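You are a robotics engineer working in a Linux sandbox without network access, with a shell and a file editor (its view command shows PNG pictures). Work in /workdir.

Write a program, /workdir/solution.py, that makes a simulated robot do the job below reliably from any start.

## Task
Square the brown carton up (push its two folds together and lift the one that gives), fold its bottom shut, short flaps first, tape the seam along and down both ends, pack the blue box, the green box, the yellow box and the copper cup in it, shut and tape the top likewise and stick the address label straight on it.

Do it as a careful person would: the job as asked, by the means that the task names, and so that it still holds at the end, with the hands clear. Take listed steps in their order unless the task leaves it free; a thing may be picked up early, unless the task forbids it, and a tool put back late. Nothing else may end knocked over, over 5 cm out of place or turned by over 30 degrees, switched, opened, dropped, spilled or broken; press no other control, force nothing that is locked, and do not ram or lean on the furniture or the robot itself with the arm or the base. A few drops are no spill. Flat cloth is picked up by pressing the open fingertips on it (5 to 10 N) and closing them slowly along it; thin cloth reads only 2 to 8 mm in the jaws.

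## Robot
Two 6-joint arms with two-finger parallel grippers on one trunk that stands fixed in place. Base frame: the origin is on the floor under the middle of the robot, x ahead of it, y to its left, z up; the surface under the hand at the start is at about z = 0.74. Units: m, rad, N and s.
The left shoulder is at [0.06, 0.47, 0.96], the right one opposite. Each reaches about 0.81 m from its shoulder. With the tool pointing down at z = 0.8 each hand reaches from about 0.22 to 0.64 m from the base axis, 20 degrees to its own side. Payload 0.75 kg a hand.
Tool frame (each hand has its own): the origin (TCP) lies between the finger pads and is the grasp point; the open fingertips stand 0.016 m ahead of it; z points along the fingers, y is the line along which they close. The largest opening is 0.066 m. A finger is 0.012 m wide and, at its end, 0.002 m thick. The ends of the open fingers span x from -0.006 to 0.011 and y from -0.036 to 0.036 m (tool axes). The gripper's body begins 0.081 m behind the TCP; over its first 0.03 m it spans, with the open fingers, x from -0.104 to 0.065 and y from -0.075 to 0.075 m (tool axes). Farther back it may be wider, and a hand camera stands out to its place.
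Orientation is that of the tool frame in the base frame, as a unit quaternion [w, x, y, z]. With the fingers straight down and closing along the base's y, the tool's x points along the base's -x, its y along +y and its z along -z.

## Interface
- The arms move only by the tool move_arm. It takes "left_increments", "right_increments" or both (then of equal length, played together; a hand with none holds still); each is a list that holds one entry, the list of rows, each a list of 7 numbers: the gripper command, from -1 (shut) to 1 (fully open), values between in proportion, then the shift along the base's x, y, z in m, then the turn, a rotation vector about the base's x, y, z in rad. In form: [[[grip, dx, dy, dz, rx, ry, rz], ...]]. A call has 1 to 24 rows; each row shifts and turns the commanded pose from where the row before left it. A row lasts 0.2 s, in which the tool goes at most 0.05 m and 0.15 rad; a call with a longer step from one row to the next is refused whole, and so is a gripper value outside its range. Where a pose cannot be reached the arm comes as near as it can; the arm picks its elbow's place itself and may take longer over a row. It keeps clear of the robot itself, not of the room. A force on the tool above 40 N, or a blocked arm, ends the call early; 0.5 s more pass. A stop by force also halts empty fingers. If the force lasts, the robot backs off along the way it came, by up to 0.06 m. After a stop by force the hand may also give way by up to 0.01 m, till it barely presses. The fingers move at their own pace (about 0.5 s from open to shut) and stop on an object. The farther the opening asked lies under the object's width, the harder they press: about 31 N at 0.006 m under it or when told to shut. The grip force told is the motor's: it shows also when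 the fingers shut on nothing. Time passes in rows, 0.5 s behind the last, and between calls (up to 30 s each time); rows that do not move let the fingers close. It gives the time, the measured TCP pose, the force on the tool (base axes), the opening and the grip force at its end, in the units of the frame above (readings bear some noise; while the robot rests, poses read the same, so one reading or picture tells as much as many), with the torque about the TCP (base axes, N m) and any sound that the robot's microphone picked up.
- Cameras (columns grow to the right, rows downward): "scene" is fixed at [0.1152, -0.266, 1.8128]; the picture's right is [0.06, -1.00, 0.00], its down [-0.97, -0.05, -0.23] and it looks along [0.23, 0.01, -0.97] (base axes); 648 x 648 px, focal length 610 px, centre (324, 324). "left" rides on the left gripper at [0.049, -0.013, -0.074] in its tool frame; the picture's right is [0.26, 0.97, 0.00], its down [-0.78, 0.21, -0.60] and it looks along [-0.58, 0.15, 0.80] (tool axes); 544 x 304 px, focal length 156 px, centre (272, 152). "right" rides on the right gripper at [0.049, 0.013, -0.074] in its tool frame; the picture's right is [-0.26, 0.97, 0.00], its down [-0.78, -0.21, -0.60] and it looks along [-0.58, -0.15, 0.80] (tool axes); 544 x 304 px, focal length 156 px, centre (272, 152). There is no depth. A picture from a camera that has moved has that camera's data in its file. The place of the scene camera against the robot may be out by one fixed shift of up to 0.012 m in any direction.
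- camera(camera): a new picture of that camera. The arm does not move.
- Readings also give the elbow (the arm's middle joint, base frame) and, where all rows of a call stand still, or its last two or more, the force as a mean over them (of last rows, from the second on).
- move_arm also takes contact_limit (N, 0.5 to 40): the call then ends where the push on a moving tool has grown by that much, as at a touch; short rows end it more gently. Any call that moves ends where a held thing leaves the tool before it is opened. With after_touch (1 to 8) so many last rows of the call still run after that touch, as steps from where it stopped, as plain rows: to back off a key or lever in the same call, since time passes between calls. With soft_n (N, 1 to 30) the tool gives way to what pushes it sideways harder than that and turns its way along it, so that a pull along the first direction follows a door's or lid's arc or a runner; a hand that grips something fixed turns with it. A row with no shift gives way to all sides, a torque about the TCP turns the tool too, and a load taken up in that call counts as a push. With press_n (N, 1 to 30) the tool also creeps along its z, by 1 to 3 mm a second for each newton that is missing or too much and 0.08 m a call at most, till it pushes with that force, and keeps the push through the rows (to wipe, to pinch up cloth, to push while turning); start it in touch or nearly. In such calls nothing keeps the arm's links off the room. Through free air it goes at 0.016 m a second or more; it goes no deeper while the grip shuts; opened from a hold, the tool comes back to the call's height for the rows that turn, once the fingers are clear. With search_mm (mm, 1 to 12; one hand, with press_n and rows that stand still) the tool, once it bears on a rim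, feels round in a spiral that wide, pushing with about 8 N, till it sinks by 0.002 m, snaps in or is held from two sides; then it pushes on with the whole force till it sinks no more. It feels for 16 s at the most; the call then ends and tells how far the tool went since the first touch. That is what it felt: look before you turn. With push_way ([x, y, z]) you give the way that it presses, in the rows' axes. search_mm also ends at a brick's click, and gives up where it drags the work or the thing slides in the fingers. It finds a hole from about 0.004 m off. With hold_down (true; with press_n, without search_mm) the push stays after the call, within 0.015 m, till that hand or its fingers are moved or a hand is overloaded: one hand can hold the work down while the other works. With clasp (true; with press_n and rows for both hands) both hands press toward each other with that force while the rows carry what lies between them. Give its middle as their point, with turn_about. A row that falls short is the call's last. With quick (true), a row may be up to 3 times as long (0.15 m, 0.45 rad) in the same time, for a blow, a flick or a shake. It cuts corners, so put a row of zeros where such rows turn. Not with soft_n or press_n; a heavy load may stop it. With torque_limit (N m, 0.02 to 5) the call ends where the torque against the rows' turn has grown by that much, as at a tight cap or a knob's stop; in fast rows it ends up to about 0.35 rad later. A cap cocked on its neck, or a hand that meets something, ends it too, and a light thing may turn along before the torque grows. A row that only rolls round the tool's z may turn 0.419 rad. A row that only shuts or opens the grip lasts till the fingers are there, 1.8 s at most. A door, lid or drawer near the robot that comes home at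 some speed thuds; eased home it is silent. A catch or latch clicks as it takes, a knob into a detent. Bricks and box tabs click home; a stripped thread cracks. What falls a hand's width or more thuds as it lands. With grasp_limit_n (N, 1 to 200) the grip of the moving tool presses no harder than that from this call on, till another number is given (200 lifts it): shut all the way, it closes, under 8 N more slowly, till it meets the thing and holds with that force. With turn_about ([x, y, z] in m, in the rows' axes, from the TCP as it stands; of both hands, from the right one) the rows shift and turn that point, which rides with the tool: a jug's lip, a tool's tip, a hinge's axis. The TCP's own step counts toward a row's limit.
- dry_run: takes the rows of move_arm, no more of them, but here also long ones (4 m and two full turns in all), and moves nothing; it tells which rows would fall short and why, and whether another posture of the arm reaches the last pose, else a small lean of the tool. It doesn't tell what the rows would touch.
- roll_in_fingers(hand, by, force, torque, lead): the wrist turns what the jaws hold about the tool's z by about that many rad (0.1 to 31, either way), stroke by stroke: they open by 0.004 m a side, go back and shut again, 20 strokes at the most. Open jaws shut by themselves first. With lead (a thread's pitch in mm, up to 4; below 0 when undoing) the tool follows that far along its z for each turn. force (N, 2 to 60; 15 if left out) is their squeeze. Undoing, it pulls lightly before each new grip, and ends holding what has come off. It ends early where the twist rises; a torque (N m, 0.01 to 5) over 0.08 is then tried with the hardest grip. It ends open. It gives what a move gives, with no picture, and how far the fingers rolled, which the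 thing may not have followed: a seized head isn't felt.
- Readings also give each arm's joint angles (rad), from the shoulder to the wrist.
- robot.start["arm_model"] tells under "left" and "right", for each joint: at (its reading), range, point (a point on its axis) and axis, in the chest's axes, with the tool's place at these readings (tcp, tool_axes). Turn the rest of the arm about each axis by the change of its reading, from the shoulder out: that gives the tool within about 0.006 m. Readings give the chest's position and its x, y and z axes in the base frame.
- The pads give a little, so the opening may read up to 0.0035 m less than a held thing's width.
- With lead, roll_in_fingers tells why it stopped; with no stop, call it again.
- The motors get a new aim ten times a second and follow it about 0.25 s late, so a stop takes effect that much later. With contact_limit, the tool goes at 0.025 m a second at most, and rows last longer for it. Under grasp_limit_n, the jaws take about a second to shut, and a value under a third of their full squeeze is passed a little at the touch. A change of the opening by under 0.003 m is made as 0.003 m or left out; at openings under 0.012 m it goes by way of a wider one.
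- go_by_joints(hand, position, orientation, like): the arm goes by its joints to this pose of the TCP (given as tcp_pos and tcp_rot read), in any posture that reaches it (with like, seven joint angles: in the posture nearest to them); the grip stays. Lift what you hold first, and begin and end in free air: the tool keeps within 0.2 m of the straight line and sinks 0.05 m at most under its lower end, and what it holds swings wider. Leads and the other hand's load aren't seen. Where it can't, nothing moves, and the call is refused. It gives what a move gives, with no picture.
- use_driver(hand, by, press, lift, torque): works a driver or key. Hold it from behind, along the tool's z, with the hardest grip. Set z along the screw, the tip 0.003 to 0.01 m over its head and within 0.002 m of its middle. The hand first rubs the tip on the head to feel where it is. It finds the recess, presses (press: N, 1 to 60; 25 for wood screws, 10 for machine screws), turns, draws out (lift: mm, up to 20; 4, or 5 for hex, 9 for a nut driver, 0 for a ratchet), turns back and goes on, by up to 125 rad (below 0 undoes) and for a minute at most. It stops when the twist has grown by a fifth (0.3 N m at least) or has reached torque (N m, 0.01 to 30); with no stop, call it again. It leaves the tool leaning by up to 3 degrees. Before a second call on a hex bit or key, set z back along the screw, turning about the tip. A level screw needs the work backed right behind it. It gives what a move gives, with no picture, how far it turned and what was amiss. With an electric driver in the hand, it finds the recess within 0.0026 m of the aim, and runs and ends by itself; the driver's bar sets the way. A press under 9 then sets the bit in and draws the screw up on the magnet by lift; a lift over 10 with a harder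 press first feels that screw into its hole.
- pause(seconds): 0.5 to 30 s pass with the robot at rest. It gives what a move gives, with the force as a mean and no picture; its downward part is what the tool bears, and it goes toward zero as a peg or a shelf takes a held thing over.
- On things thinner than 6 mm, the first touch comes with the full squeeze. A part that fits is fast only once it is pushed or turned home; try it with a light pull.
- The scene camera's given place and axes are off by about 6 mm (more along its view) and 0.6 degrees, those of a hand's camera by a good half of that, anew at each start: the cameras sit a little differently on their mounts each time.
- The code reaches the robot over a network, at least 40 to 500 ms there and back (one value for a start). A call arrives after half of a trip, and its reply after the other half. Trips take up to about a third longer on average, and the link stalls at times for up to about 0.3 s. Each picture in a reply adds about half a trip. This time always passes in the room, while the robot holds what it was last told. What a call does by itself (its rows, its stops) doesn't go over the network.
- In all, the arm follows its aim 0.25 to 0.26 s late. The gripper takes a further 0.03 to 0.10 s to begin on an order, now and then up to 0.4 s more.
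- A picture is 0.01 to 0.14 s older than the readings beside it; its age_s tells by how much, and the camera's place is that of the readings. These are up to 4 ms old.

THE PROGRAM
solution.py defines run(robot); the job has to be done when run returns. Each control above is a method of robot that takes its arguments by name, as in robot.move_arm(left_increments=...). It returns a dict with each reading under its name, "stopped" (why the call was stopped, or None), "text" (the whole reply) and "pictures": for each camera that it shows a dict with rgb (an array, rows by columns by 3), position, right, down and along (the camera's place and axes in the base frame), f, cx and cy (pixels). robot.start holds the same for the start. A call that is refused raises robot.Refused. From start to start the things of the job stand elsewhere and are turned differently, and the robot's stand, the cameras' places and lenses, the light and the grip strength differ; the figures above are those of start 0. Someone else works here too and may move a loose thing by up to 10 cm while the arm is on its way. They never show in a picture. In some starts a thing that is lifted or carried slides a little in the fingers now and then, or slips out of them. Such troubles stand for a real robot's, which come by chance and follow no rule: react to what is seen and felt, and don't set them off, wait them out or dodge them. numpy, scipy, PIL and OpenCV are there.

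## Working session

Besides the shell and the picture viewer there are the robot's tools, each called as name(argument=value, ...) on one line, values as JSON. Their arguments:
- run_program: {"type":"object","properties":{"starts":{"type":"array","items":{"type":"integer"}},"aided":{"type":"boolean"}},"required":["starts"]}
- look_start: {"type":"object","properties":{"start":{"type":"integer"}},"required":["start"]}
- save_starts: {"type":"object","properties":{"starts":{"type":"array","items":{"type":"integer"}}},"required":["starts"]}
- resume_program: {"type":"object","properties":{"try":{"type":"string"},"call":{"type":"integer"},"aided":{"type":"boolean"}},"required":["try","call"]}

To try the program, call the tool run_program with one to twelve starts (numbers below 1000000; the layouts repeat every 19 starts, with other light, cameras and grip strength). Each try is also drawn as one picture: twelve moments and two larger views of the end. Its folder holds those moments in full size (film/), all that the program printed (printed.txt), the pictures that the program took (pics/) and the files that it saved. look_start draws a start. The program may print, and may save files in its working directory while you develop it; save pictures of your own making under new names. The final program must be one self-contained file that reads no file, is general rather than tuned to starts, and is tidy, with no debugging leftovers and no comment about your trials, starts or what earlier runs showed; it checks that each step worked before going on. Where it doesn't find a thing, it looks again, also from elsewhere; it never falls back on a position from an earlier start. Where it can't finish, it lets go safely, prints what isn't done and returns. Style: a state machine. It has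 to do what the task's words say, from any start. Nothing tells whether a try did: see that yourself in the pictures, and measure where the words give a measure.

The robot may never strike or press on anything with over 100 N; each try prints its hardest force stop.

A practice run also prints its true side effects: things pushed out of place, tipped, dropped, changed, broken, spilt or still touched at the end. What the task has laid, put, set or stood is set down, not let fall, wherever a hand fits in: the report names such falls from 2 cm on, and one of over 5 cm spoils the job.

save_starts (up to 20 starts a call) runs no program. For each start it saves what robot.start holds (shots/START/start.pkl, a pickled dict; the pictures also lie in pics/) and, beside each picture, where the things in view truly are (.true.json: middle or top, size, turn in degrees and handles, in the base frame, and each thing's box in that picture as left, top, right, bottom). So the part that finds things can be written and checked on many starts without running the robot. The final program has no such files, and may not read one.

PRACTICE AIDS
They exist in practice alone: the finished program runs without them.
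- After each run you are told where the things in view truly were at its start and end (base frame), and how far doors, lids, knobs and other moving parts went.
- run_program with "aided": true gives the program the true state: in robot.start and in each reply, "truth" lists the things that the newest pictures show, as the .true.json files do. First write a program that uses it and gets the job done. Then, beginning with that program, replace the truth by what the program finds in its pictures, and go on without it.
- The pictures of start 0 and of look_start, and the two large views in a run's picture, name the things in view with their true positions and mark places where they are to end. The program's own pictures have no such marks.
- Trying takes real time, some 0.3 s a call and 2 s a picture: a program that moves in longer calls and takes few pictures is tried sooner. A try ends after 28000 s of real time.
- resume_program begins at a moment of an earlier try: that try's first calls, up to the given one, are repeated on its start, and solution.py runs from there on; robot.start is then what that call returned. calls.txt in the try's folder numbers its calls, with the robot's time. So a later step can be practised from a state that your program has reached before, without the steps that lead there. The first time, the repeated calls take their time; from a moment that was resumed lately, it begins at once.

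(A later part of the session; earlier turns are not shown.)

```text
tape: 'View' object has no attribute 'error'
tape: 'View' object has no attribute 'error'
tape: 'View' object has no attribute 'error'
tape: 'View' object has no attribute 'error'
tape: 'View' object has no attribute 'error'
tape: 'View' object has no attribute 'error'
tape: 'View' object has no attribute 'error'
tape: 'View' object has no attribute 'error'
tape: 'View' object has no attribute 'error'
tape: 'View' object has no attribute 'error'
tape: 'View' object has no attribute 'error'
tape: 'View' object has no attribute 'error'
tape: 'View' object has no attribute 'error'
Not done: fold and tape the bottom; pack the carton; fold and tape the top; stick the label on; put the tape gun back

start 215: the program ran to its end; ended at 2942 s after 1852 calls; force stops 0; side effects: none; picture: runs/181_start215/film.png
truly, at the start (base frame, m): brown carton middle [0.404, -0.076, 0.742], turned -85.0 degrees; blue box middle [0.508, 0.161, 0.756], turned -2.0 degrees; brown carton inside top [0.359, -0.08, 0.818], turned -85.0 degrees; green box middle [0.279, 0.096, 0.754], turned -139.0 degrees; yellow box middle [0.394, 0.172, 0.752], turned 152.0 degrees; copper cup middle [0.222, 0.193, 0.761], turned -90.0 degrees; address label middle [0.4, 0.306, 0.815], turned -93.0 degrees; label feeder middle [0.426, 0.305, 0.777], turned -93.0 degrees; brown carton left bottom flap middle [0.316, -0.048, 0.748], turned to 0.0 degrees (shut 90.0, open 0.0); brown carton front bottom flap middle [0.315, -0.084, 0.742], turned to 0.0 degrees (shut 90.0, open 0.0); brown carton left wall middle [0.401, -0.041, 0.748], turned to 2.0 degrees (shut 90.0, open 0.0); brown carton back bottom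 flap middle [0.328, -0.233, 0.751], turned to 0.0 degrees (shut 90.0, open 0.0); brown carton back wall middle [0.416, -0.225, 0.751], turned to 178.0 degrees (shut 90.0, open 0.0); brown carton left top flap middle [0.486, -0.034, 0.748], turned to 0.0 degrees (shut 90.0, open 0.0); brown carton front top flap middle [0.492, -0.069, 0.742], turned to 0.0 degrees (shut 90.0, open 0.0); brown carton back top flap middle [0.505, -0.218, 0.751], turned to 0.0 degrees (shut 90.0, open 0.0)
truly, at the end (base frame, m): brown carton middle [0.297, -0.183, 0.866], turned -41.0 degrees; blue box middle [0.553, 0.276, 0.756], turned 91.0 degrees; brown carton inside top [0.347, -0.125, 0.911], turned -41.0 degrees; green box middle [0.532, 0.154, 0.754], turned -61.0 degrees; yellow box middle [0.293, 0.279, 0.752], turned 64.0 degrees; copper cup middle [0.222, 0.193, 0.761], turned -90.0 degrees; address label middle [0.399, 0.309, 0.815], turned -94.0 degrees; red tape gun middle [0.379, -0.437, 0.769], turned -8.0 degrees
truly, parts that move: brown carton left bottom flap turns from 90 (shut) to 0 (open) degrees: 0 at the start, 0 to 150.6 on the way, 88.8 at the end; brown carton front bottom flap turns from 90 (shut) to 0 (open) degrees: 0 at the start, -4.3 to 90.3 on the way, 53.3 at the end; brown carton left wall turns from 90 (shut) to 0 (open) degrees: 2 at the start, 2 to 135 on the way, 87.6 at the end; brown carton back bottom flap turns from 90 (shut) to 0 (open) degrees: 0 at the start, -9.6 to 90.3 on the way, 53.3 at the end; brown carton back wall turns from 90 (shut) to 0 (open) degrees: 178 at the start, 45 to 178 on the way, 92.4 at the end; brown carton left top flap turns from 90 (shut) to 0 (open) degrees: 0 at the start, 0 to 0 on the way, -0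 at the end; brown carton front top flap turns from 90 (shut) to 0 (open) degrees: 0 at the start, -3.2 to 9.4 on the way, -0.8 at the end; brown carton back top flap turns from 90 (shut) to 0 (open) degrees: 0 at the start, -2.5 to 7 on the way, 1.4 at the end
square: the yellow box is not where the hand can get at it
tape: 'View' object has no attribute 'error'
tape: 'View' object has no attribute 'error'
tape: 'View' object has no attribute 'error'
tape: 'View' object has no attribute 'error'
tape: 'View' object has no attribute 'error'
tape: 'View' object has no attribute 'error'
tape: 'View' object has no attribute 'error'
tape: 'View' object has no attribute 'error'
tape: 'View' object has no attribute 'error'
tape: 'View' object has no attribute 'error'
tape: 'View' object has no attribute 'error'
tape: 'View' object has no attribute 'error'
tape: 'View' object has no attribute 'error'
tape: 'View' object has no attribute 'error'
fold_long: the carton is not to be seen
tape: 'View' object has no attribute 'error'
tape: 'View' object has no attribute 'error'
tape: 'View' object has no attribute 'error'
tape: 'View' object has no attribute 'error'
Not done: fold and tape the bottom; pack the carton; fold and tape the top; stick the label on; put the tape gun back

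start 216: the program ran to its end; ended at 3701 s after 2097 calls; force stops 1, the hardest at 42 N; side effects: none; picture: runs/181_start216/film.png
truly, at the start (base frame, m): blue box middle [0.615, -0.047, 0.756], turned -94.0 degrees; brown carton inside top [0.334, -0.182, 0.818], turned -98.0 degrees; green box middle [0.524, 0.226, 0.754], turned 71.0 degrees; yellow box middle [0.277, 0.112, 0.752], turned -110.0 degrees; copper cup middle [0.335, 0.193, 0.761], turned 165.0 degrees; address label middle [0.414, 0.024, 0.815], turned -56.0 degrees; brown carton left wall middle [0.384, -0.153, 0.748], turned to 2.0 degrees (shut 90.0, open 0.0); brown carton left bottom flap middle [0.299, -0.141, 0.748], turned to 0.0 degrees (shut 90.0, open 0.0); brown carton front bottom flap middle [0.291, -0.175, 0.742], turned to 0.0 degrees (shut 90.0, open 0.0); brown carton back wall middle [0.357, -0.336, 0.751], turned to 178.0 degrees (shut 90.0, open 0.0); brown carton back bottom flap middle [0.269, -0.324, 0.751], turned to 0.0 degrees (shut 90.0, open 0.0); brown carton left top flap middle [0.468, -0.165, 0.748], turned to 0.0 degrees (shut 90.0, open 0.0); brown carton front top flap middle [0.466, -0.201, 0.742], turned to 0.0 degrees (shut 90.0, open 0.0); brown carton back top flap middle [0.445, -0.349, 0.751], turned to 0.0 degrees (shut 90.0, open 0.0); label feeder middle [0.435, 0.039, 0.777], turned -56.0 degrees; red tape gun middle [0.445, -0.554, 0.769], turned -18.0 degrees
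truly, at the end (base frame, m): brown carton middle [0.31, -0.247, 0.866], turned -40.0 degrees; blue box middle [0.338, 0.301, 0.756], turned -180.0 degrees; brown carton inside top [0.359, -0.188, 0.911], turned -40.0 degrees; green box middle [0.524, 0.226, 0.754], turned 71.0 degrees; yellow box middle [0.277, 0.112, 0.752], turned -110.0 degrees; copper cup middle [0.335, 0.193, 0.761], turned 165.0 degrees; address label middle [0.414, 0.024, 0.815], turned -56.0 degrees; brown carton front bottom flap middle [0.329, -0.223, 0.94], turned to 53.3 degrees (shut 90.0, open 0.0); red tape gun middle [0.442, -0.575, 0.769], turned -33.0 degrees; brown carton right bottom flap middle [0.418, -0.236, 0.914], turned to 88.9 degrees (shut 90.0, open 0.0)
truly, parts that move: brown carton left wall turns from 90 (shut) to 0 (open) degrees: 2 at the start, 2 to 135 on the way, 87.9 at the end; brown carton left bottom flap turns from 90 (shut) to 0 (open) degrees: 0 at the start, 0 to 150.9 on the way, 89.2 at the end; brown carton front bottom flap turns from 90 (shut) to 0 (open) degrees: 0 at the start, -1.1 to 90.3 on the way, 53.3 at the end; brown carton back wall turns from 90 (shut) to 0 (open) degrees: 178 at the start, 45 to 178 on the way, 92.1 at the end; brown carton back bottom flap turns from 90 (shut) to 0 (open) degrees: 0 at the start, -6.2 to 90.3 on the way, 53.3 at the end; brown carton left top flap turns from 90 (shut) to 0 (open) degrees: 0 at the start, 0 to 0.4 on the way, 0.1 at the end; brown carton front top flap turns from 90 (shut) to 0 (open) degrees: 0 at the start, -3.5 to 9.1 on the way, -0.4 at the end; brown carton back top flap turns from 90 (shut) to 0 (open) degrees: 0 at the start, -3.7 to 5.8 on the way, 3.7 at the end
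tape: 'View' object has no attribute 'error'
tape: 'View' object has no attribute 'error'
tape: 'View' object has no attribute 'error'
tape: 'View' object has no attribute 'error'
tape: 'View' object has no attribute 'error'
tape: 'View' object has no attribute 'error'
tape: 'View' object has no attribute 'error'
tape: 'View' object has no attribute 'error'
tape: 'View' object has no attribute 'error'
tape: 'View' object has no attribute 'error'
tape: 'View' object has no attribute 'error'
tape: 'View' object has no attribute 'error'
tape: 'View' object has no attribute 'error'
tape: 'View' object has no attribute 'error'
tape: 'View' object has no attribute 'error'
tape: 'View' object has no attribute 'error'
tape: 'View' object has no attribute 'error'
tape: 'View' object has no attribute 'error'
Not done: fold and tape the bottom; pack the carton; fold and tape the top; stick the label on; put the tape gun back

start 217: the program ran to its end; ended at 3237 s after 1890 calls; force stops 0; side effects: none; picture: runs/181_start217/film.png
truly, at the start (base frame, m): brown carton middle [0.37, -0.125, 0.742], turned -90.0 degrees; blue box middle [0.53, 0.05, 0.756], turned -163.0 degrees; brown carton inside top [0.325, -0.125, 0.818], turned -90.0 degrees; green box middle [0.344, 0.05, 0.754], turned -70.0 degrees; yellow box middle [0.251, 0.037, 0.752], turned 107.0 degrees; copper cup middle [0.315, 0.197, 0.761], turned -57.0 degrees; address label middle [0.47, 0.185, 0.815], turned -90.0 degrees; label feeder middle [0.496, 0.185, 0.777], turned -90.0 degrees; brown carton back wall middle [0.37, -0.275, 0.751], turned to 178.0 degrees (shut 90.0, open 0.0); brown carton back bottom flap middle [0.281, -0.275, 0.751], turned to 0.0 degrees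 (shut 90.0, open 0.0); brown carton back top flap middle [0.459, -0.275, 0.751], turned to 0.0 degrees (shut 90.0, open 0.0); brown carton left wall middle [0.37, -0.09, 0.748], turned to 2.0 degrees (shut 90.0, open 0.0); brown carton front bottom flap middle [0.281, -0.125, 0.742], turned to 0.0 degrees (shut 90.0, open 0.0); brown carton front top flap middle [0.459, -0.125, 0.742], turned to 0.0 degrees (shut 90.0, open 0.0); brown carton left bottom flap middle [0.285, -0.09, 0.748], turned to 0.0 degrees (shut 90.0, open 0.0); brown carton left top flap middle [0.455, -0.09, 0.748], turned to 0.0 degrees (shut 90.0, open 0.0)
truly, at the end (base frame, m): brown carton middle [0.314, -0.265, 0.866], turned -40.0 degrees; blue box middle [0.503, 0.355, 0.756], turned -89.0 degrees; brown carton inside top [0.363, -0.206, 0.911], turned -40.0 degrees; green box middle [0.338, 0.306, 0.754], turned -180.0 degrees; yellow box middle [0.431, 0.329, 0.752], turned 91.0 degrees; copper cup middle [0.315, 0.197, 0.761], turned -57.0 degrees; address label middle [0.47, 0.185, 0.815], turned -90.0 degrees; brown carton front bottom flap middle [0.333, -0.242, 0.94], turned to 53.3 degrees (shut 90.0, open 0.0); red tape gun middle [0.402, -0.508, 0.769], turned 2.0 degrees; brown carton right bottom flap middle [0.423, -0.254, 0.914], turned to 89.4 degrees (shut 90.0, open 0.0)
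truly, parts that move: brown carton back wall turns from 90 (shut) to 0 (open) degrees: 178 at the start, 45 to 178 on the way, 92.6 at the end; brown carton back bottom flap turns from 90 (shut) to 0 (open) degrees: 0 at the start, -11.9 to 90.3 on the way, 53.3 at the end; brown carton back top flap turns from 90 (shut) to 0 (open) degrees: 0 at the start, -0.6 to 5.8 on the way, 3 at the end; brown carton left wall turns from 90 (shut) to 0 (open) degrees: 2 at the start, 2 to 135 on the way, 87.4 at the end; brown carton front bottom flap turns from 90 (shut) to 0 (open) degrees: 0 at the start, -0.3 to 90.3 on the way, 53.3 at the end; brown carton front top flap turns from 90 (shut) to 0 (open) degrees: 0 at the start, -2.3 to 8.3 on the way, 1.5 at the end; brown carton left bottom flap turns from 90 (shut) to 0 (open) degrees: 0 at the start, 0 to 152.7 on the way, 89.6 at the end; brown carton left top flap turns from 90 (shut) to 0 (open) degrees: 0 at the start, 0 to 0 on the way, -0 at the end
square: the blue box is not where the hand can get at it
tape: 'View' object has no attribute 'error'
tape: 'View' object has no attribute 'error'
tape: 'View' object has no attribute 'error'
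tape: 'View' object has no attribute 'error'
tape: 'View' object has no attribute 'error'
tape: 'View' object has no attribute 'error'
tape: 'View' object has no attribute 'error'
tape: 'View' object has no attribute 'error'
tape: 'View' object has no attribute 'error'
tape: 'View' object has no attribute 'error'
tape: 'View' object has no attribute 'error'
tape: 'View' object has no attribute 'error'
tape: 'View' object has no attribute 'error'
tape: 'View' object has no attribute 'error'
tape: 'View' object has no attribute 'error'
tape: 'View' object has no attribute 'error'
tape: 'View' object has no attribute 'error'
tape: 'View' object has no attribute 'error'
Not done: fold and tape the bottom; pack the carton; fold and tape the top; stick the label on; put the tape gun back

start 218: the program ran to its end; ended at 1616 s after 767 calls; force stops 0; side effects: none; picture: runs/181_start218/film.png
truly, at the start (base frame, m): blue box middle [0.419, 0.099, 0.756], turned 110.0 degrees; brown carton inside top [0.29, -0.091, 0.818], turned -105.0 degrees; green box middle [0.287, 0.105, 0.754], turned -121.0 degrees; yellow box middle [0.427, 0.227, 0.752], turned 97.0 degrees; copper cup middle [0.31, 0.212, 0.761], turned -137.0 degrees; address label middle [0.541, 0.191, 0.815], turned -101.0 degrees; brown carton left bottom flap middle [0.26, -0.047, 0.748], turned to 0.0 degrees (shut 90.0, open 0.0); brown carton left wall middle [0.342, -0.068, 0.748], turned to 2.0 degrees (shut 90.0, open 0.0); brown carton front bottom flap middle [0.247, -0.08, 0.742], turned to 0.0 degrees (shut 90.0, open 0.0); brown carton left top flap middle [0.424, -0.089, 0.748], turned to 0.0 degrees (shut 90.0, open 0.0); brown carton front top flap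 middle [0.419, -0.124, 0.742], turned to 0.0 degrees (shut 90.0, open 0.0); brown carton back bottom flap middle [0.209, -0.225, 0.751], turned to 0.0 degrees (shut 90.0, open 0.0); brown carton back wall middle [0.295, -0.247, 0.751], turned to 178.0 degrees (shut 90.0, open 0.0); brown carton back top flap middle [0.381, -0.269, 0.751], turned to 0.0 degrees (shut 90.0, open 0.0); leaflet middle [0.622, -0.2, 0.873], turned -91.0 degrees; label feeder middle [0.566, 0.186, 0.777], turned -101.0 degrees
truly, at the end (base frame, m): brown carton middle [0.275, -0.217, 0.866], turned -43.0 degrees; blue box middle [0.432, 0.349, 0.756], turned 90.0 degrees; brown carton inside top [0.327, -0.16, 0.911], turned -43.0 degrees; green box middle [0.337, 0.325, 0.754], turned -180.0 degrees; yellow box middle [0.427, 0.227, 0.752], turned 97.0 degrees; copper cup middle [0.31, 0.212, 0.761], turned -137.0 degrees; address label middle [0.541, 0.191, 0.815], turned -101.0 degrees; red tape gun middle [0.355, -0.498, 0.769], turned 16.0 degrees; brown carton front bottom flap middle [0.296, -0.194, 0.94], turned to 53.2 degrees (shut 90.0, open 0.0)
truly, parts that move: brown carton left bottom flap turns from 90 (shut) to 0 (open) degrees: 0 at the start, 0 to 150.9 on the way, 87.9 at the end; brown carton left wall turns from 90 (shut) to 0 (open) degrees: 2 at the start, 2 to 135 on the way, 90.9 at the end; brown carton front bottom flap turns from 90 (shut) to 0 (open) degrees: 0 at the start, -1.6 to 90.3 on the way, 53.2 at the end; brown carton left top flap turns from 90 (shut) to 0 (open) degrees: 0 at the start, 0 to 0.4 on the way, 0.2 at the end; brown carton front top flap turns from 90 (shut) to 0 (open) degrees: 0 at the start, -2.6 to 10.8 on the way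, -0.5 at the end; brown carton back bottom flap turns from 90 (shut) to 0 (open) degrees: 0 at the start, -6.7 to 90.3 on the way, 53.3 at the end; brown carton back wall turns from 90 (shut) to 0 (open) degrees: 178 at the start, 45 to 178 on the way, 89.1 at the end; brown carton back top flap turns from 90 (shut) to 0 (open) degrees: 0 at the start, 0 to 3.8 on the way, 3.8 at the end
square: the blue box is not where the hand can get at it
tape: 'View' object has no attribute 'error'
tape: 'View' object has no attribute 'error'
tape: 'View' object has no attribute 'error'
fold_long: the carton cannot be brought to a place to work at
fold_long: the carton cannot be brought to a place to work at
fold_long: the carton cannot be brought to a place to work at
fold_long: the carton cannot be brought to a place to work at
fold_long: the carton cannot be brought to a place to work at
fold_long: the carton cannot be brought to a place to work at
fold_long: the carton cannot be brought to a place to work at
fold_long: the carton cannot be brought to a place to work at
fold_long: the carton cannot be brought to a place to work at
fold_long: the carton cannot be brought to a place to work at
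fold_long: the carton cannot be brought to a place to work at
fold_long: the carton cannot be brought to a place to work at
fold_long: the carton cannot be brought to a place to work at
fold_long: the carton cannot be brought to a place to work at
fold_long: the carton cannot be brought to a place to work at
fold_long: the carton cannot be brought to a place to work at
fold_long: the carton cannot be brought to a place to work at
fold_long: the carton cannot be brought to a place to work at
fold_long: the carton cannot be brought to a place to work at
fold_long: the carton cannot be brought to a place to work at
Not done: fold and tape the bottom; pack the carton; fold and tape the top; stick the label on; put the tape gun back

start 219: the program ran to its end; ended at 2980 s after 1879 calls; force stops 0; side effects: none; picture: runs/181_start219/film.png
truly, at the start (base frame, m): brown carton middle [0.37, -0.125, 0.742], turned -90.0 degrees; blue box middle [0.52, 0.035, 0.756], turned -175.0 degrees; brown carton inside top [0.325, -0.125, 0.818], turned -90.0 degrees; green box middle [0.258, 0.043, 0.754], turned -105.0 degrees; yellow box middle [0.422, 0.041, 0.752], turned 67.0 degrees; copper cup middle [0.274, 0.194, 0.761], turned -23.0 degrees; address label middle [0.47, 0.185, 0.815], turned -90.0 degrees; brown carton back wall middle [0.37, -0.275, 0.751], turned to 178.0 degrees (shut 90.0, open 0.0); brown carton back bottom flap middle [0.281, -0.275, 0.751], turned to 0.0 degrees (shut 90.0, open 0.0); brown carton back top flap middle [0.459, -0.275, 0.751], turned to 0.0 degrees (shut 90.0, open 0.0); brown carton left wall middle [0.37, -0.09, 0.748], turned to 2.0 degrees (shut 90.0, open 0.0); brown carton front bottom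 flap middle [0.281, -0.125, 0.742], turned to 0.0 degrees (shut 90.0, open 0.0); brown carton front top flap middle [0.459, -0.125, 0.742], turned to 0.0 degrees (shut 90.0, open 0.0); brown carton left bottom flap middle [0.285, -0.09, 0.748], turned to 0.0 degrees (shut 90.0, open 0.0); brown carton left top flap middle [0.455, -0.09, 0.748], turned to 0.0 degrees (shut 90.0, open 0.0); label feeder middle [0.496, 0.185, 0.777], turned -90.0 degrees
truly, at the end (base frame, m): brown carton middle [0.299, -0.24, 0.866], turned -41.0 degrees; blue box middle [0.507, 0.35, 0.756], turned -59.0 degrees; brown carton inside top [0.349, -0.182, 0.911], turned -41.0 degrees; green box middle [0.341, 0.277, 0.754], turned -59.0 degrees; yellow box middle [0.41, 0.327, 0.752], turned 121.0 degrees; copper cup middle [0.274, 0.194, 0.761], turned -23.0 degrees; address label middle [0.47, 0.185, 0.815], turned -90.0 degrees; brown carton front bottom flap middle [0.319, -0.217, 0.94], turned to 53.3 degrees (shut 90.0, open 0.0); red tape gun middle [0.398, -0.502, 0.769], turned 7.0 degrees; brown carton right bottom flap middle [0.408, -0.231, 0.914], turned to 88.7 degrees (shut 90.0, open 0.0)
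truly, parts that move: brown carton back wall turns from 90 (shut) to 0 (open) degrees: 178 at the start, 45 to 178 on the way, 92.2 at the end; brown carton back bottom flap turns from 90 (shut) to 0 (open) degrees: 0 at the start, -9.2 to 90.3 on the way, 53.3 at the end; brown carton back top flap turns from 90 (shut) to 0 (open) degrees: 0 at the start, 0 to 3.6 on the way, 3.6 at the end; brown carton left wall turns from 90 (shut) to 0 (open) degrees: 2 at the start, 2 to 135 on the way, 87.8 at the end; brown carton front bottom flap turns from 90 (shut) to 0 (open) degrees: 0 at the start, -1.7 to 90.3 on the way, 53.3 at the end; brown carton front top flap turns from 90 (shut) to 0 (open) degrees: 0 at the start, -3 to 9.8 on the way, -0.8 at the end; brown carton left bottom flap turns from 90 (shut) to 0 (open) degrees: 0 at the start, 0 to 151 on the way, 88.7 at the end; brown carton left top flap turns from 90 (shut) to 0 (open) degrees: 0 at the start, 0 to 0 on the way, -0 at the end
tape: 'View' object has no attribute 'error'
tape: 'View' object has no attribute 'error'
tape: 'View' object has no attribute 'error'
tape: 'View' object has no attribute 'error'
tape: 'View' object has no attribute 'error'
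tape: 'View' object has no attribute 'error'
tape: 'View' object has no attribute 'error'
tape: 'View' object has no attribute 'error'
tape: 'View' object has no attribute 'error'
tape: 'View' object has no attribute 'error'
tape: 'View' object has no attribute 'error'
tape: 'View' object has no attribute 'error'
tape: 'View' object has no attribute 'error'
tape: 'View' object has no attribute 'error'
tape: 'View' object has no attribute 'error'
tape: 'View' object has no attribute 'error'
tape: 'View' object has no attribute 'error'
tape: 'View' object has no attribute 'error'
Not done: fold and tape the bottom; pack the carton; fold and tape the top; stick the label on; put the tape gun back

start 220: the program ran to its end; ended at 3642 s after 2063 calls; force stops 0; side effects: none; picture: runs/181_start220/film.png
truly, at the start (base frame, m): brown carton middle [0.329, -0.091, 0.742], turned -60.0 degrees; blue box middle [0.467, 0.103, 0.756], turned 11.0 degrees; brown carton inside top [0.291, -0.113, 0.818], turned -60.0 degrees; green box middle [0.312, 0.284, 0.754], turned 156.0 degrees; yellow box middle [0.325, 0.145, 0.752], turned 127.0 degrees; copper cup middle [0.24, 0.16, 0.761], turned -77.0 degrees; address label middle [0.443, 0.242, 0.815], turned -108.0 degrees; brown carton left wall middle [0.312, -0.061, 0.748], turned to 2.0 degrees (shut 90.0, open 0.0); brown carton left bottom flap middle [0.238, -0.103, 0.748], turned to 0.0 degrees (shut 90.0, open 0.0); brown carton left top flap middle [0.385, -0.018, 0.748], turned to 0.0 degrees (shut 90.0, open 0.0); brown carton front bottom flap middle [0.252, -0.135, 0.742], turned to 0.0 degrees (shut 90.0, open 0.0); brown carton front top flap middle [0.406, -0.047, 0.742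], turned to 0.0 degrees (shut 90.0, open 0.0); brown carton back wall middle [0.404, -0.221, 0.751], turned to 178.0 degrees (shut 90.0, open 0.0); label feeder middle [0.468, 0.234, 0.777], turned -108.0 degrees; brown carton back bottom flap middle [0.327, -0.265, 0.751], turned to 0.0 degrees (shut 90.0, open 0.0); brown carton back top flap middle [0.481, -0.176, 0.751], turned to 0.0 degrees (shut 90.0, open 0.0)
truly, at the end (base frame, m): brown carton middle [0.29, -0.257, 0.866], turned -43.0 degrees; blue box middle [0.555, 0.099, 0.756], turned -60.0 degrees; brown carton inside top [0.342, -0.2, 0.911], turned -43.0 degrees; green box middle [0.312, 0.284, 0.754], turned 156.0 degrees; yellow box middle [0.53, 0.342, 0.752], turned 150.0 degrees; copper cup middle [0.24, 0.16, 0.761], turned -77.0 degrees; address label middle [0.443, 0.242, 0.815], turned -108.0 degrees; brown carton front bottom flap middle [0.311, -0.234, 0.94], turned to 53.3 degrees (shut 90.0, open 0.0); brown carton right bottom flap middle [0.399, -0.251, 0.914], turned to 88.6 degrees (shut 90.0, open 0.0); brown carton right wall middle [0.426, -0.278, 0.866], turned to 88.0 degrees (shut 90.0, open 0.0)
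truly, parts that move: brown carton left wall turns from 90 (shut) to 0 (open) degrees: 2 at the start, 2 to 135 on the way, 88 at the end; brown carton left bottom flap turns from 90 (shut) to 0 (open) degrees: 0 at the start, 0 to 153.1 on the way, 89.9 at the end; brown carton left top flap turns from 90 (shut) to 0 (open) degrees: 0 at the start, 0 to 0 on the way, -0 at the end; brown carton front bottom flap turns from 90 (shut) to 0 (open) degrees: 0 at the start, -5 to 90.3 on the way, 53.3 at the end; brown carton front top flap turns from 90 (shut) to 0 (open) degrees: 0 at the start, -2.6 to 7.2 on the way, -0.6 at the end; brown carton back wall turns from 90 (shut) to 0 (open) degrees: 178 at the start, 45 to 178 on the way, 92 at the end; brown carton back bottom flap turns from 90 (shut) to 0 (open) degrees: 0 at the start, -8.8 to 90.3 on the way, 53.3 at the end; brown carton back top flap turns from 90 (shut) to 0 (open) degrees: 0 at the start, -0.5 to 3.5 on the way, 3.5 at the end
square: a move was stopped
square: the blue box is not between the fingers
tape: 'View' object has no attribute 'error'
tape: 'View' object has no attribute 'error'
tape: 'View' object has no attribute 'error'
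tape: 'View' object has no attribute 'error'
tape: 'View' object has no attribute 'error'
tape: 'View' object has no attribute 'error'
tape: 'View' object has no attribute 'error'
tape: 'View' object has no attribute 'error'
tape: 'View' object has no attribute 'error'
tape: 'View' object has no attribute 'error'
tape: 'View' object has no attribute 'error'
tape: 'View' object has no attribute 'error'
tape: 'View' object has no attribute 'error'
tape: 'View' object has no attribute 'error'
tape: 'View' object has no attribute 'error'
tape: 'View' object has no attribute 'error'
tape: 'View' object has no attribute 'error'
tape: 'View' object has no attribute 'error'
Not done: fold and tape the bottom; pack the carton; fold and tape the top; stick the label on; put the tape gun back

start 221: the program ran to its end; ended at 2946 s after 1799 calls; force stops 6, the hardest at 58 N; side effects: none; picture: runs/181_start221/film.png
truly, at the start (base frame, m): brown carton middle [0.324, -0.21, 0.742], turned -83.0 degrees; blue box middle [0.406, -0.032, 0.756], turned -15.0 degrees; brown carton inside top [0.28, -0.216, 0.818], turned -83.0 degrees; green box middle [0.276, -0.026, 0.754], turned 15.0 degrees; yellow box middle [0.541, -0.006, 0.752], turned -147.0 degrees; copper cup middle [0.266, 0.07, 0.761], turned -95.0 degrees; address label middle [0.438, 0.145, 0.815], turned -76.0 degrees; label feeder middle [0.464, 0.151, 0.777], turned -76.0 degrees; brown carton back top flap middle [0.432, -0.347, 0.751], turned to 0.0 degrees (shut 90.0, open 0.0); brown carton back wall middle [0.344, -0.359, 0.751], turned to 178.0 degrees (shut 90.0, open 0.0); red tape gun middle [0.4, -0.55, 0.769], turned 24.0 degrees; brown carton left top flap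 middle [0.404, -0.164, 0.748], turned to 0.0 degrees (shut 90.0, open 0.0); brown carton left wall middle [0.319, -0.175, 0.748], turned to 2.0 degrees (shut 90.0, open 0.0); brown carton back bottom flap middle [0.255, -0.37, 0.751], turned to 0.0 degrees (shut 90.0, open 0.0); brown carton front top flap middle [0.412, -0.199, 0.742], turned to 0.0 degrees (shut 90.0, open 0.0); brown carton left bottom flap middle [0.235, -0.186, 0.748], turned to 0.0 degrees (shut 90.0, open 0.0)
truly, at the end (base frame, m): brown carton middle [0.302, -0.289, 0.866], turned -40.0 degrees; blue box middle [0.267, 0.348, 0.756], turned -120.0 degrees; brown carton inside top [0.351, -0.231, 0.911], turned -40.0 degrees; green box middle [0.432, 0.298, 0.754], turned 89.0 degrees; yellow box middle [0.313, 0.157, 0.752], turned -120.0 degrees; copper cup middle [0.339, 0.277, 0.761], turned -95.0 degrees; address label middle [0.438, 0.145, 0.815], turned -76.0 degrees; brown carton front bottom flap middle [0.321, -0.266, 0.94], turned to 53.3 degrees (shut 90.0, open 0.0); brown carton right bottom flap middle [0.407, -0.278, 0.914], turned to 88.5 degrees (shut 90.0, open 0.0); red tape gun middle [0.431, -0.694, 0.789], turned -3.0 degrees; brown carton right wall middle [0.436, -0.302, 0.866], turned to 90.2 degrees (shut 90.0, open 0.0); brown carton left bottom flap middle [0.295, -0.183, 0.914], turned to 88.2 degrees (shut 90.0, open 0.0)
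truly, parts that move: brown carton back top flap turns from 90 (shut) to 0 (open) degrees: 0 at the start, -1.9 to 4.9 on the way, -0.3 at the end; brown carton back wall turns from 90 (shut) to 0 (open) degrees: 178 at the start, 45 to 178 on the way, 89.8 at the end; brown carton left top flap turns from 90 (shut) to 0 (open) degrees: 0 at the start, 0 to 0 on the way, 0 at the end; brown carton left wall turns from 90 (shut) to 0 (open) degrees: 2 at the start, 2 to 135 on the way, 90.2 at the end; brown carton back bottom flap turns from 90 (shut) to 0 (open) degrees: 0 at the start, -6 to 90.3 on the way, 53.3 at the end; brown carton front top flap turns from 90 (shut) to 0 (open) degrees: 0 at the start, -2.5 to 6.9 on the way, 1.6 at the end; brown carton left bottom flap turns from 90 (shut) to 0 (open) degrees: 0 at the start, 0 to 150.3 on the way, 88.2 at the end; brown carton front bottom flap turns from 90 (shut) to 0 (open) degrees: 0 at the start, -1.5 to 90.3 on the way, 53.3 at the end
square: a move was stopped
tape: 'View' object has no attribute 'error'
tape: 'View' object has no attribute 'error'
tape: 'View' object has no attribute 'error'
tape: 'View' object has no attribute 'error'
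tape: 'View' object has no attribute 'error'
tape: 'View' object has no attribute 'error'
tape: 'View' object has no attribute 'error'
tape: 'View' object has no attribute 'error'
fetch_gun: the tape gun is not where the hand can get at it
fetch_gun: the tape gun is not between the fingers
fetch_gun: a move was stopped
fetch_gun: the tape gun is not between the fingers
fetch_gun: a move was stopped
fetch_gun: the tape gun is not between the fingers
fetch_gun: a move was stopped
fetch_gun: a move was stopped
fetch_gun: the tape gun is not between the fingers
fetch_gun: a move was stopped
fetch_gun: the tape gun is not between the fingers
fetch_gun: the tape gun is not between the fingers
fetch_gun: the tape gun is not between the fingers
Not done: fold and tape the bottom; pack the carton; fold and tape the top; stick the label on; put the tape gun back

start 222: the program ran to its end; ended at 3162 s after 1974 calls; force stops 0; side effects: none; picture: runs/181_start222/film.png
truly, at the start (base frame, m): blue box middle [0.489, 0.068, 0.756], turned -162.0 degrees; brown carton inside top [0.39, -0.129, 0.818], turned -124.0 degrees; green box middle [0.244, -0.055, 0.754], turned 152.0 degrees; yellow box middle [0.297, 0.113, 0.752], turned 99.0 degrees; copper cup middle [0.374, 0.088, 0.761], turned 60.0 degrees; address label middle [0.489, 0.192, 0.815], turned -78.0 degrees; brown carton left bottom flap middle [0.376, -0.078, 0.748], turned to 0.0 degrees (shut 90.0, open 0.0); label feeder middle [0.514, 0.197, 0.777], turned -78.0 degrees; brown carton front bottom flap middle [0.353, -0.105, 0.742], turned to 0.0 degrees (shut 90.0, open 0.0); brown carton back bottom flap middle [0.27, -0.23, 0.751], turned to 0.0 degrees (shut 90.0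, open 0.0); brown carton back wall middle [0.344, -0.279, 0.751], turned to 178.0 degrees (shut 90.0, open 0.0); brown carton left wall middle [0.447, -0.125, 0.748], turned to 2.0 degrees (shut 90.0, open 0.0); brown carton back top flap middle [0.418, -0.328, 0.751], turned to 0.0 degrees (shut 90.0, open 0.0); brown carton left top flap middle [0.517, -0.172, 0.748], turned to 0.0 degrees (shut 90.0, open 0.0); brown carton front top flap middle [0.501, -0.203, 0.742], turned to 0.0 degrees (shut 90.0, open 0.0)
truly, at the end (base frame, m): brown carton middle [0.294, -0.264, 0.866], turned -43.0 degrees; blue box middle [0.265, 0.344, 0.756], turned 60.0 degrees; brown carton inside top [0.346, -0.207, 0.911], turned -43.0 degrees; green box middle [0.411, 0.345, 0.754], turned 121.0 degrees; yellow box middle [0.297, 0.113, 0.752], turned 99.0 degrees; copper cup middle [0.341, 0.274, 0.761], turned 49.0 degrees; address label middle [0.489, 0.192, 0.815], turned -78.0 degrees; brown carton front bottom flap middle [0.314, -0.241, 0.94], turned to 53.3 degrees (shut 90.0, open 0.0); brown carton right bottom flap middle [0.402, -0.258, 0.914], turned to 88.8 degrees (shut 90.0, open 0.0); brown carton right wall middle [0.43, -0.284, 0.866], turned to 88.3 degrees (shut 90.0, open 0.0); red tape gun middle [0.449, -0.499, 0.769], turned 14.0 degrees
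truly, parts that move: brown carton left bottom flap turns from 90 (shut) to 0 (open) degrees: 0 at the start, 0 to 149.7 on the way, 88.4 at the end; brown carton front bottom flap turns from 90 (shut) to 0 (open) degrees: 0 at the start, -0.9 to 90.3 on the way, 53.3 at the end; brown carton back bottom flap turns from 90 (shut) to 0 (open) degrees: 0 at the start, -7.6 to 90.3 on the way, 53.3 at the end; brown carton back wall turns from 90 (shut) to 0 (open) degrees: 178 at the start, 45 to 178 on the way, 91.7 at the end; brown carton left wall turns from 90 (shut) to 0 (open) degrees: 2 at the start, 2 to 135 on the way, 88.3 at the end; brown carton back top flap turns from 90 (shut) to 0 (open) degrees: 0 at the start, -0.4 to 4 on the way, 1.5 at the end; brown carton left top flap turns from 90 (shut) to 0 (open) degrees: 0 at the start, 0 to 0.5 on the way, 0.1 at the end; brown carton front top flap turns from 90 (shut) to 0 (open) degrees: 0 at the start, -1.7 to 8.8 on the way, -0.6 at the end
tape: 'View' object has no attribute 'error'
tape: 'View' object has no attribute 'error'
tape: 'View' object has no attribute 'error'
tape: 'View' object has no attribute 'error'
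tape: 'View' object has no attribute 'error'
tape: 'View' object has no attribute 'error'
tape: 'View' object has no attribute 'error'
tape: 'View' object has no attribute 'error'
tape: 'View' object has no attribute 'error'
tape: 'View' object has no attribute 'error'
tape: 'View' object has no attribute 'error'
tape: 'View' object has no attribute 'error'
tape: 'View' object has no attribute 'error'
tape: 'View' object has no attribute 'error'
tape: 'View' object has no attribute 'error'
tape: 'View' object has no attribute 'error'
tape: 'View' object has no attribute 'error'
tape: 'View' object has no attribute 'error'
Not done: fold and tape the bottom; pack the carton; fold and tape the top; stick the label on; put the tape gun back

start 223: the program ran to its end; ended at 3356 s after 1876 calls; force stops 0; side effects: none; picture: runs/181_start223/film.png
truly, at the start (base frame, m): brown carton middle [0.335, -0.159, 0.742], turned -84.0 degrees; blue box middle [0.512, 0.009, 0.756], turned -86.0 degrees; brown carton inside top [0.291, -0.163, 0.818], turned -84.0 degrees; green box middle [0.403, 0.06, 0.754], turned -164.0 degrees; yellow box middle [0.307, 0.078, 0.752], turned 20.0 degrees; copper cup middle [0.438, 0.188, 0.761], turned -155.0 degrees; address label middle [0.541, 0.169, 0.815], turned -101.0 degrees; brown carton left top flap middle [0.416, -0.115, 0.748], turned to 0.0 degrees (shut 90.0, open 0.0); brown carton left wall middle [0.332, -0.124, 0.748], turned to 2.0 degrees (shut 90.0, open 0.0); brown carton front top flap middle [0.423, -0.15, 0.742], turned to 0.0 degrees (shut 90.0, open 0.0); brown carton back wall middle [0.35, -0.308, 0.751], turned to 178.0 degrees (shut 90.0, open 0.0); brown carton back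 top flap middle [0.438, -0.299, 0.751], turned to 0.0 degrees (shut 90.0, open 0.0); brown carton left bottom flap middle [0.247, -0.132, 0.748], turned to 0.0 degrees (shut 90.0, open 0.0); brown carton front bottom flap middle [0.247, -0.168, 0.742], turned to 0.0 degrees (shut 90.0, open 0.0); brown carton right top flap middle [0.438, -0.335, 0.744], turned to -0.0 degrees (shut 90.0, open 0.0); brown carton right wall middle [0.353, -0.343, 0.744], turned to 2.0 degrees (shut 90.0, open 0.0)
truly, at the end (base frame, m): brown carton middle [0.291, -0.228, 0.866], turned -44.0 degrees; blue box middle [0.313, 0.184, 0.756], turned 180.0 degrees; brown carton inside top [0.345, -0.173, 0.911], turned -44.0 degrees; green box middle [0.403, 0.06, 0.754], turned -164.0 degrees; yellow box middle [0.336, 0.282, 0.752], turned 1.0 degrees; copper cup middle [0.438, 0.188, 0.761], turned -155.0 degrees; address label middle [0.541, 0.169, 0.815], turned -101.0 degrees
truly, parts that move: brown carton left top flap turns from 90 (shut) to 0 (open) degrees: 0 at the start, 0 to 0 on the way, 0 at the end; brown carton left wall turns from 90 (shut) to 0 (open) degrees: 2 at the start, 2 to 135 on the way, 91.2 at the end; brown carton front top flap turns from 90 (shut) to 0 (open) degrees: 0 at the start, -2.7 to 11.1 on the way, -0.6 at the end; brown carton back wall turns from 90 (shut) to 0 (open) degrees: 178 at the start, 45 to 178 on the way, 88.8 at the end; brown carton back top flap turns from 90 (shut) to 0 (open) degrees: 0 at the start, 0 to 4.8 on the way, 4.8 at the end; brown carton left bottom flap turns from 90 (shut) to 0 (open) degrees: 0 at the start, 0 to 151.9 on the way, 89.4 at the end; brown carton front bottom flap turns from 90 (shut)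 to 0 (open) degrees: 0 at the start, 0 to 90.3 on the way, 53.2 at the end; brown carton right top flap turns from 90 (shut) to 0 (open) degrees: -0 at the start, -0 to -0 on the way, -0 at the end
tape: 'View' object has no attribute 'error'
tape: 'View' object has no attribute 'error'
tape: 'View' object has no attribute 'error'
tape: 'View' object has no attribute 'error'
fold_long: the carton cannot be brought to a place to work at
fold_long: the carton cannot be brought to a place to work at
tape: 'View' object has no attribute 'error'
tape: 'View' object has no attribute 'error'
tape: 'View' object has no attribute 'error'
tape: 'View' object has no attribute 'error'
tape: 'View' object has no attribute 'error'
tape: 'View' object has no attribute 'error'
tape: 'View' object has no attribute 'error'
tape: 'View' object has no attribute 'error'
tape: 'View' object has no attribute 'error'
fetch_gun: a move was stopped
tape: 'View' object has no attribute 'error'
tape: 'View' object has no attribute 'error'
tape: 'View' object has no attribute 'error'
tape: 'View' object has no attribute 'error'
tape: 'View' object has no attribute 'error'
Not done: fold and tape the bottom; pack the carton; fold and tape the top; stick the label on; put the tape gun back
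```

```bash
cd /workdir; grep -n error src/*.py; grep -n "class View" -A45 src/45_seeing.py; grep -n "class View" -A45 /tmp/src_ctx21/45_seeing.py
```

```text
src/65_taping.py:200:        knobs = [pose_knob(view, "error", pose(), [0.002] * 3 + [0.01] * 3) for view in views[1:]]
41:class View:
42-    """A picture, with the readings that place it and the boxes of the robot that may hide things in it."""
43-
44-    def __init__(self, camera, picture, screens):
45-        self.camera, self.screens = camera, [part(T, half) for T, half in screens]
46-        self.focus, self.centre = picture["f"], vec(picture["cx"], picture["cy"]) - 0.5
47-        self.readings = camera.arm and (camera.arm.read_joints, camera.arm.read_pose)
48-        rgb = picture["rgb"].astype(np.float32)
49-        if camera.mount is None:
50-            given = pose(picture["position"], axes(picture["along"], x=picture["right"]))
51-            camera.mount = camera.given = np.linalg.inv(camera.arm.read_pose) @ given if camera.arm else given
52-            seen = self.on_table(rgb)[(GRID_X > 0.25) & (GRID_X < 0.55)].reshape(-1, 3)
53-            light = seen.min(1)
54-            camera.white = np.median(seen[light >= np.quantile(light[light > 0], 0.85)], 0)
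55-        self.set_colours(cv2.GaussianBlur(rgb / camera.white, (0, 0), 0.6))
56-
57-    def set_colours(self, rgb):
58-        self.rgb = np.float32(rgb)
59-        self.hsv = cv2.cvtColor(self.rgb, cv2.COLOR_RGB2HSV)
60-        self.hsv[..., 0] = (self.hsv[..., 0] + 60) % 360 - 60
61-
62-    @property
63-    def T(self):
64-        return self.camera.arm.true_pose(*self.readings) @ self.camera.mount if self.readings else self.camera.mount
65-
66-    def project(self, points):
67-        seen = apply(np.linalg.inv(self.T), points)
68-        return self.centre + self.focus * seen[..., :2] / seen[..., 2:].clip(1e-4)
69-
70-    def takes_in(self, thing):
71-        pixels = self.project(corners(thing.boxes()))
72-        return ((pixels > 0) & (pixels < self.rgb.shape[1::-1])).all()
73-
74-    def mask(self, tint):
75-        tint = SHADED_YELLOW if tint == YELLOW and self.readings else tint
76-        return ((self.hsv >= tint.low) & (self.hsv <= tint.high)).all(-1).astype(np.float32)
77-
78-    def on_table(self, image):
79-        """The picture laid onto the table's grid."""
80-        return sample(image, self.project(GRID))
81-
82-    def cover(self, piece, origin, shape):
83-        """The cells of a grid on the table that a part hides."""
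84-        eye, points = self.T[:3, 3], apply(piece.M, piece.hull.points)
85-        shadow = eye + (points - eye) * ((eye[2] - TABLE) / (eye[2] - points[:, 2:]).clip(0.01))
86-        outline = cv2.convexHull(np.int32(16 * (shadow - origin)[:, 1::-1] / CELL))
39:class View:
40-    """A picture, with the readings that place it and the boxes of the robot that may hide things in it."""
41-
42-    def __init__(self, camera, picture, screens):
43-        self.camera, self.screens = camera, [part(T, half) for T, half in screens]
44-        self.focus, self.centre = picture["f"], vec(picture["cx"], picture["cy"]) - 0.5
45-        self.readings, self.error = camera.arm and (camera.arm.read_joints, camera.arm.read_pose), pose()
46-        rgb = picture["rgb"].astype(np.float32)
47-        if camera.mount is None:
48-            given = pose(picture["position"], axes(picture["along"], x=picture["right"]))
49-            camera.mount = camera.given = np.linalg.inv(camera.arm.read_pose) @ given if camera.arm else given
50-            seen = self.on_table(rgb)[(GRID_X > 0.25) & (GRID_X < 0.55)].reshape(-1, 3)
51-            light = seen.min(1)
52-            camera.white = np.median(seen[light >= np.quantile(light[light > 0], 0.85)], 0)
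53-        self.rgb = cv2.GaussianBlur(rgb / camera.white, (0, 0), 0.6)
54-        self.hsv = cv2.cvtColor(self.rgb, cv2.COLOR_RGB2HSV)
55-        self.hsv[..., 0] = (self.hsv[..., 0] + 60) % 360 - 60
56-
57-    @property
58-    def T(self):
59-        return self.camera.arm.true_pose(*self.readings) @ self.error @ self.camera.mount if self.readings else self.camera.mount
60-
61-    def project(self, points):
62-        seen = apply(np.linalg.inv(self.T), points)
63-        return self.centre + self.focus * seen[..., :2] / seen[..., 2:].clip(1e-4)
64-
65-    def mask(self, tint):
66-        tint = SHADED_YELLOW if tint == YELLOW and self.readings else tint
67-        return ((self.hsv >= tint.low) & (self.hsv <= tint.high)).all(-1).astype(np.float32)
68-
69-    def on_table(self, image):
70-        """The picture laid onto the table's grid."""
71-        return sample(image, self.project(GRID))
72-
73-    def cover(self, piece, origin, shape):
74-        """The cells of a grid on the table that a part hides."""
75-        eye, points = self.T[:3, 3], apply(piece.M, piece.hull.points)
76-        shadow = eye + (points - eye) * ((eye[2] - TABLE) / (eye[2] - points[:, 2:]).clip(0.01))
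77-        outline = cv2.convexHull(np.int32(16 * (shadow - origin)[:, 1::-1] / CELL))
78-        return cv2.fillConvexPoly(np.zeros(shape, np.uint8), outline, 1, shift=4) > 0
79-
80-    def outline(self, parts, others):
81-        """Points on the outline of the parts that ought to show: their part, their place on it and the way out."""
82-        T, eye, found = self.T, self.T[:3, 3], []
83-        for i, piece in enumerate(parts):
84-            for a, b in rim(piece, eye) if piece.tint else ():
```

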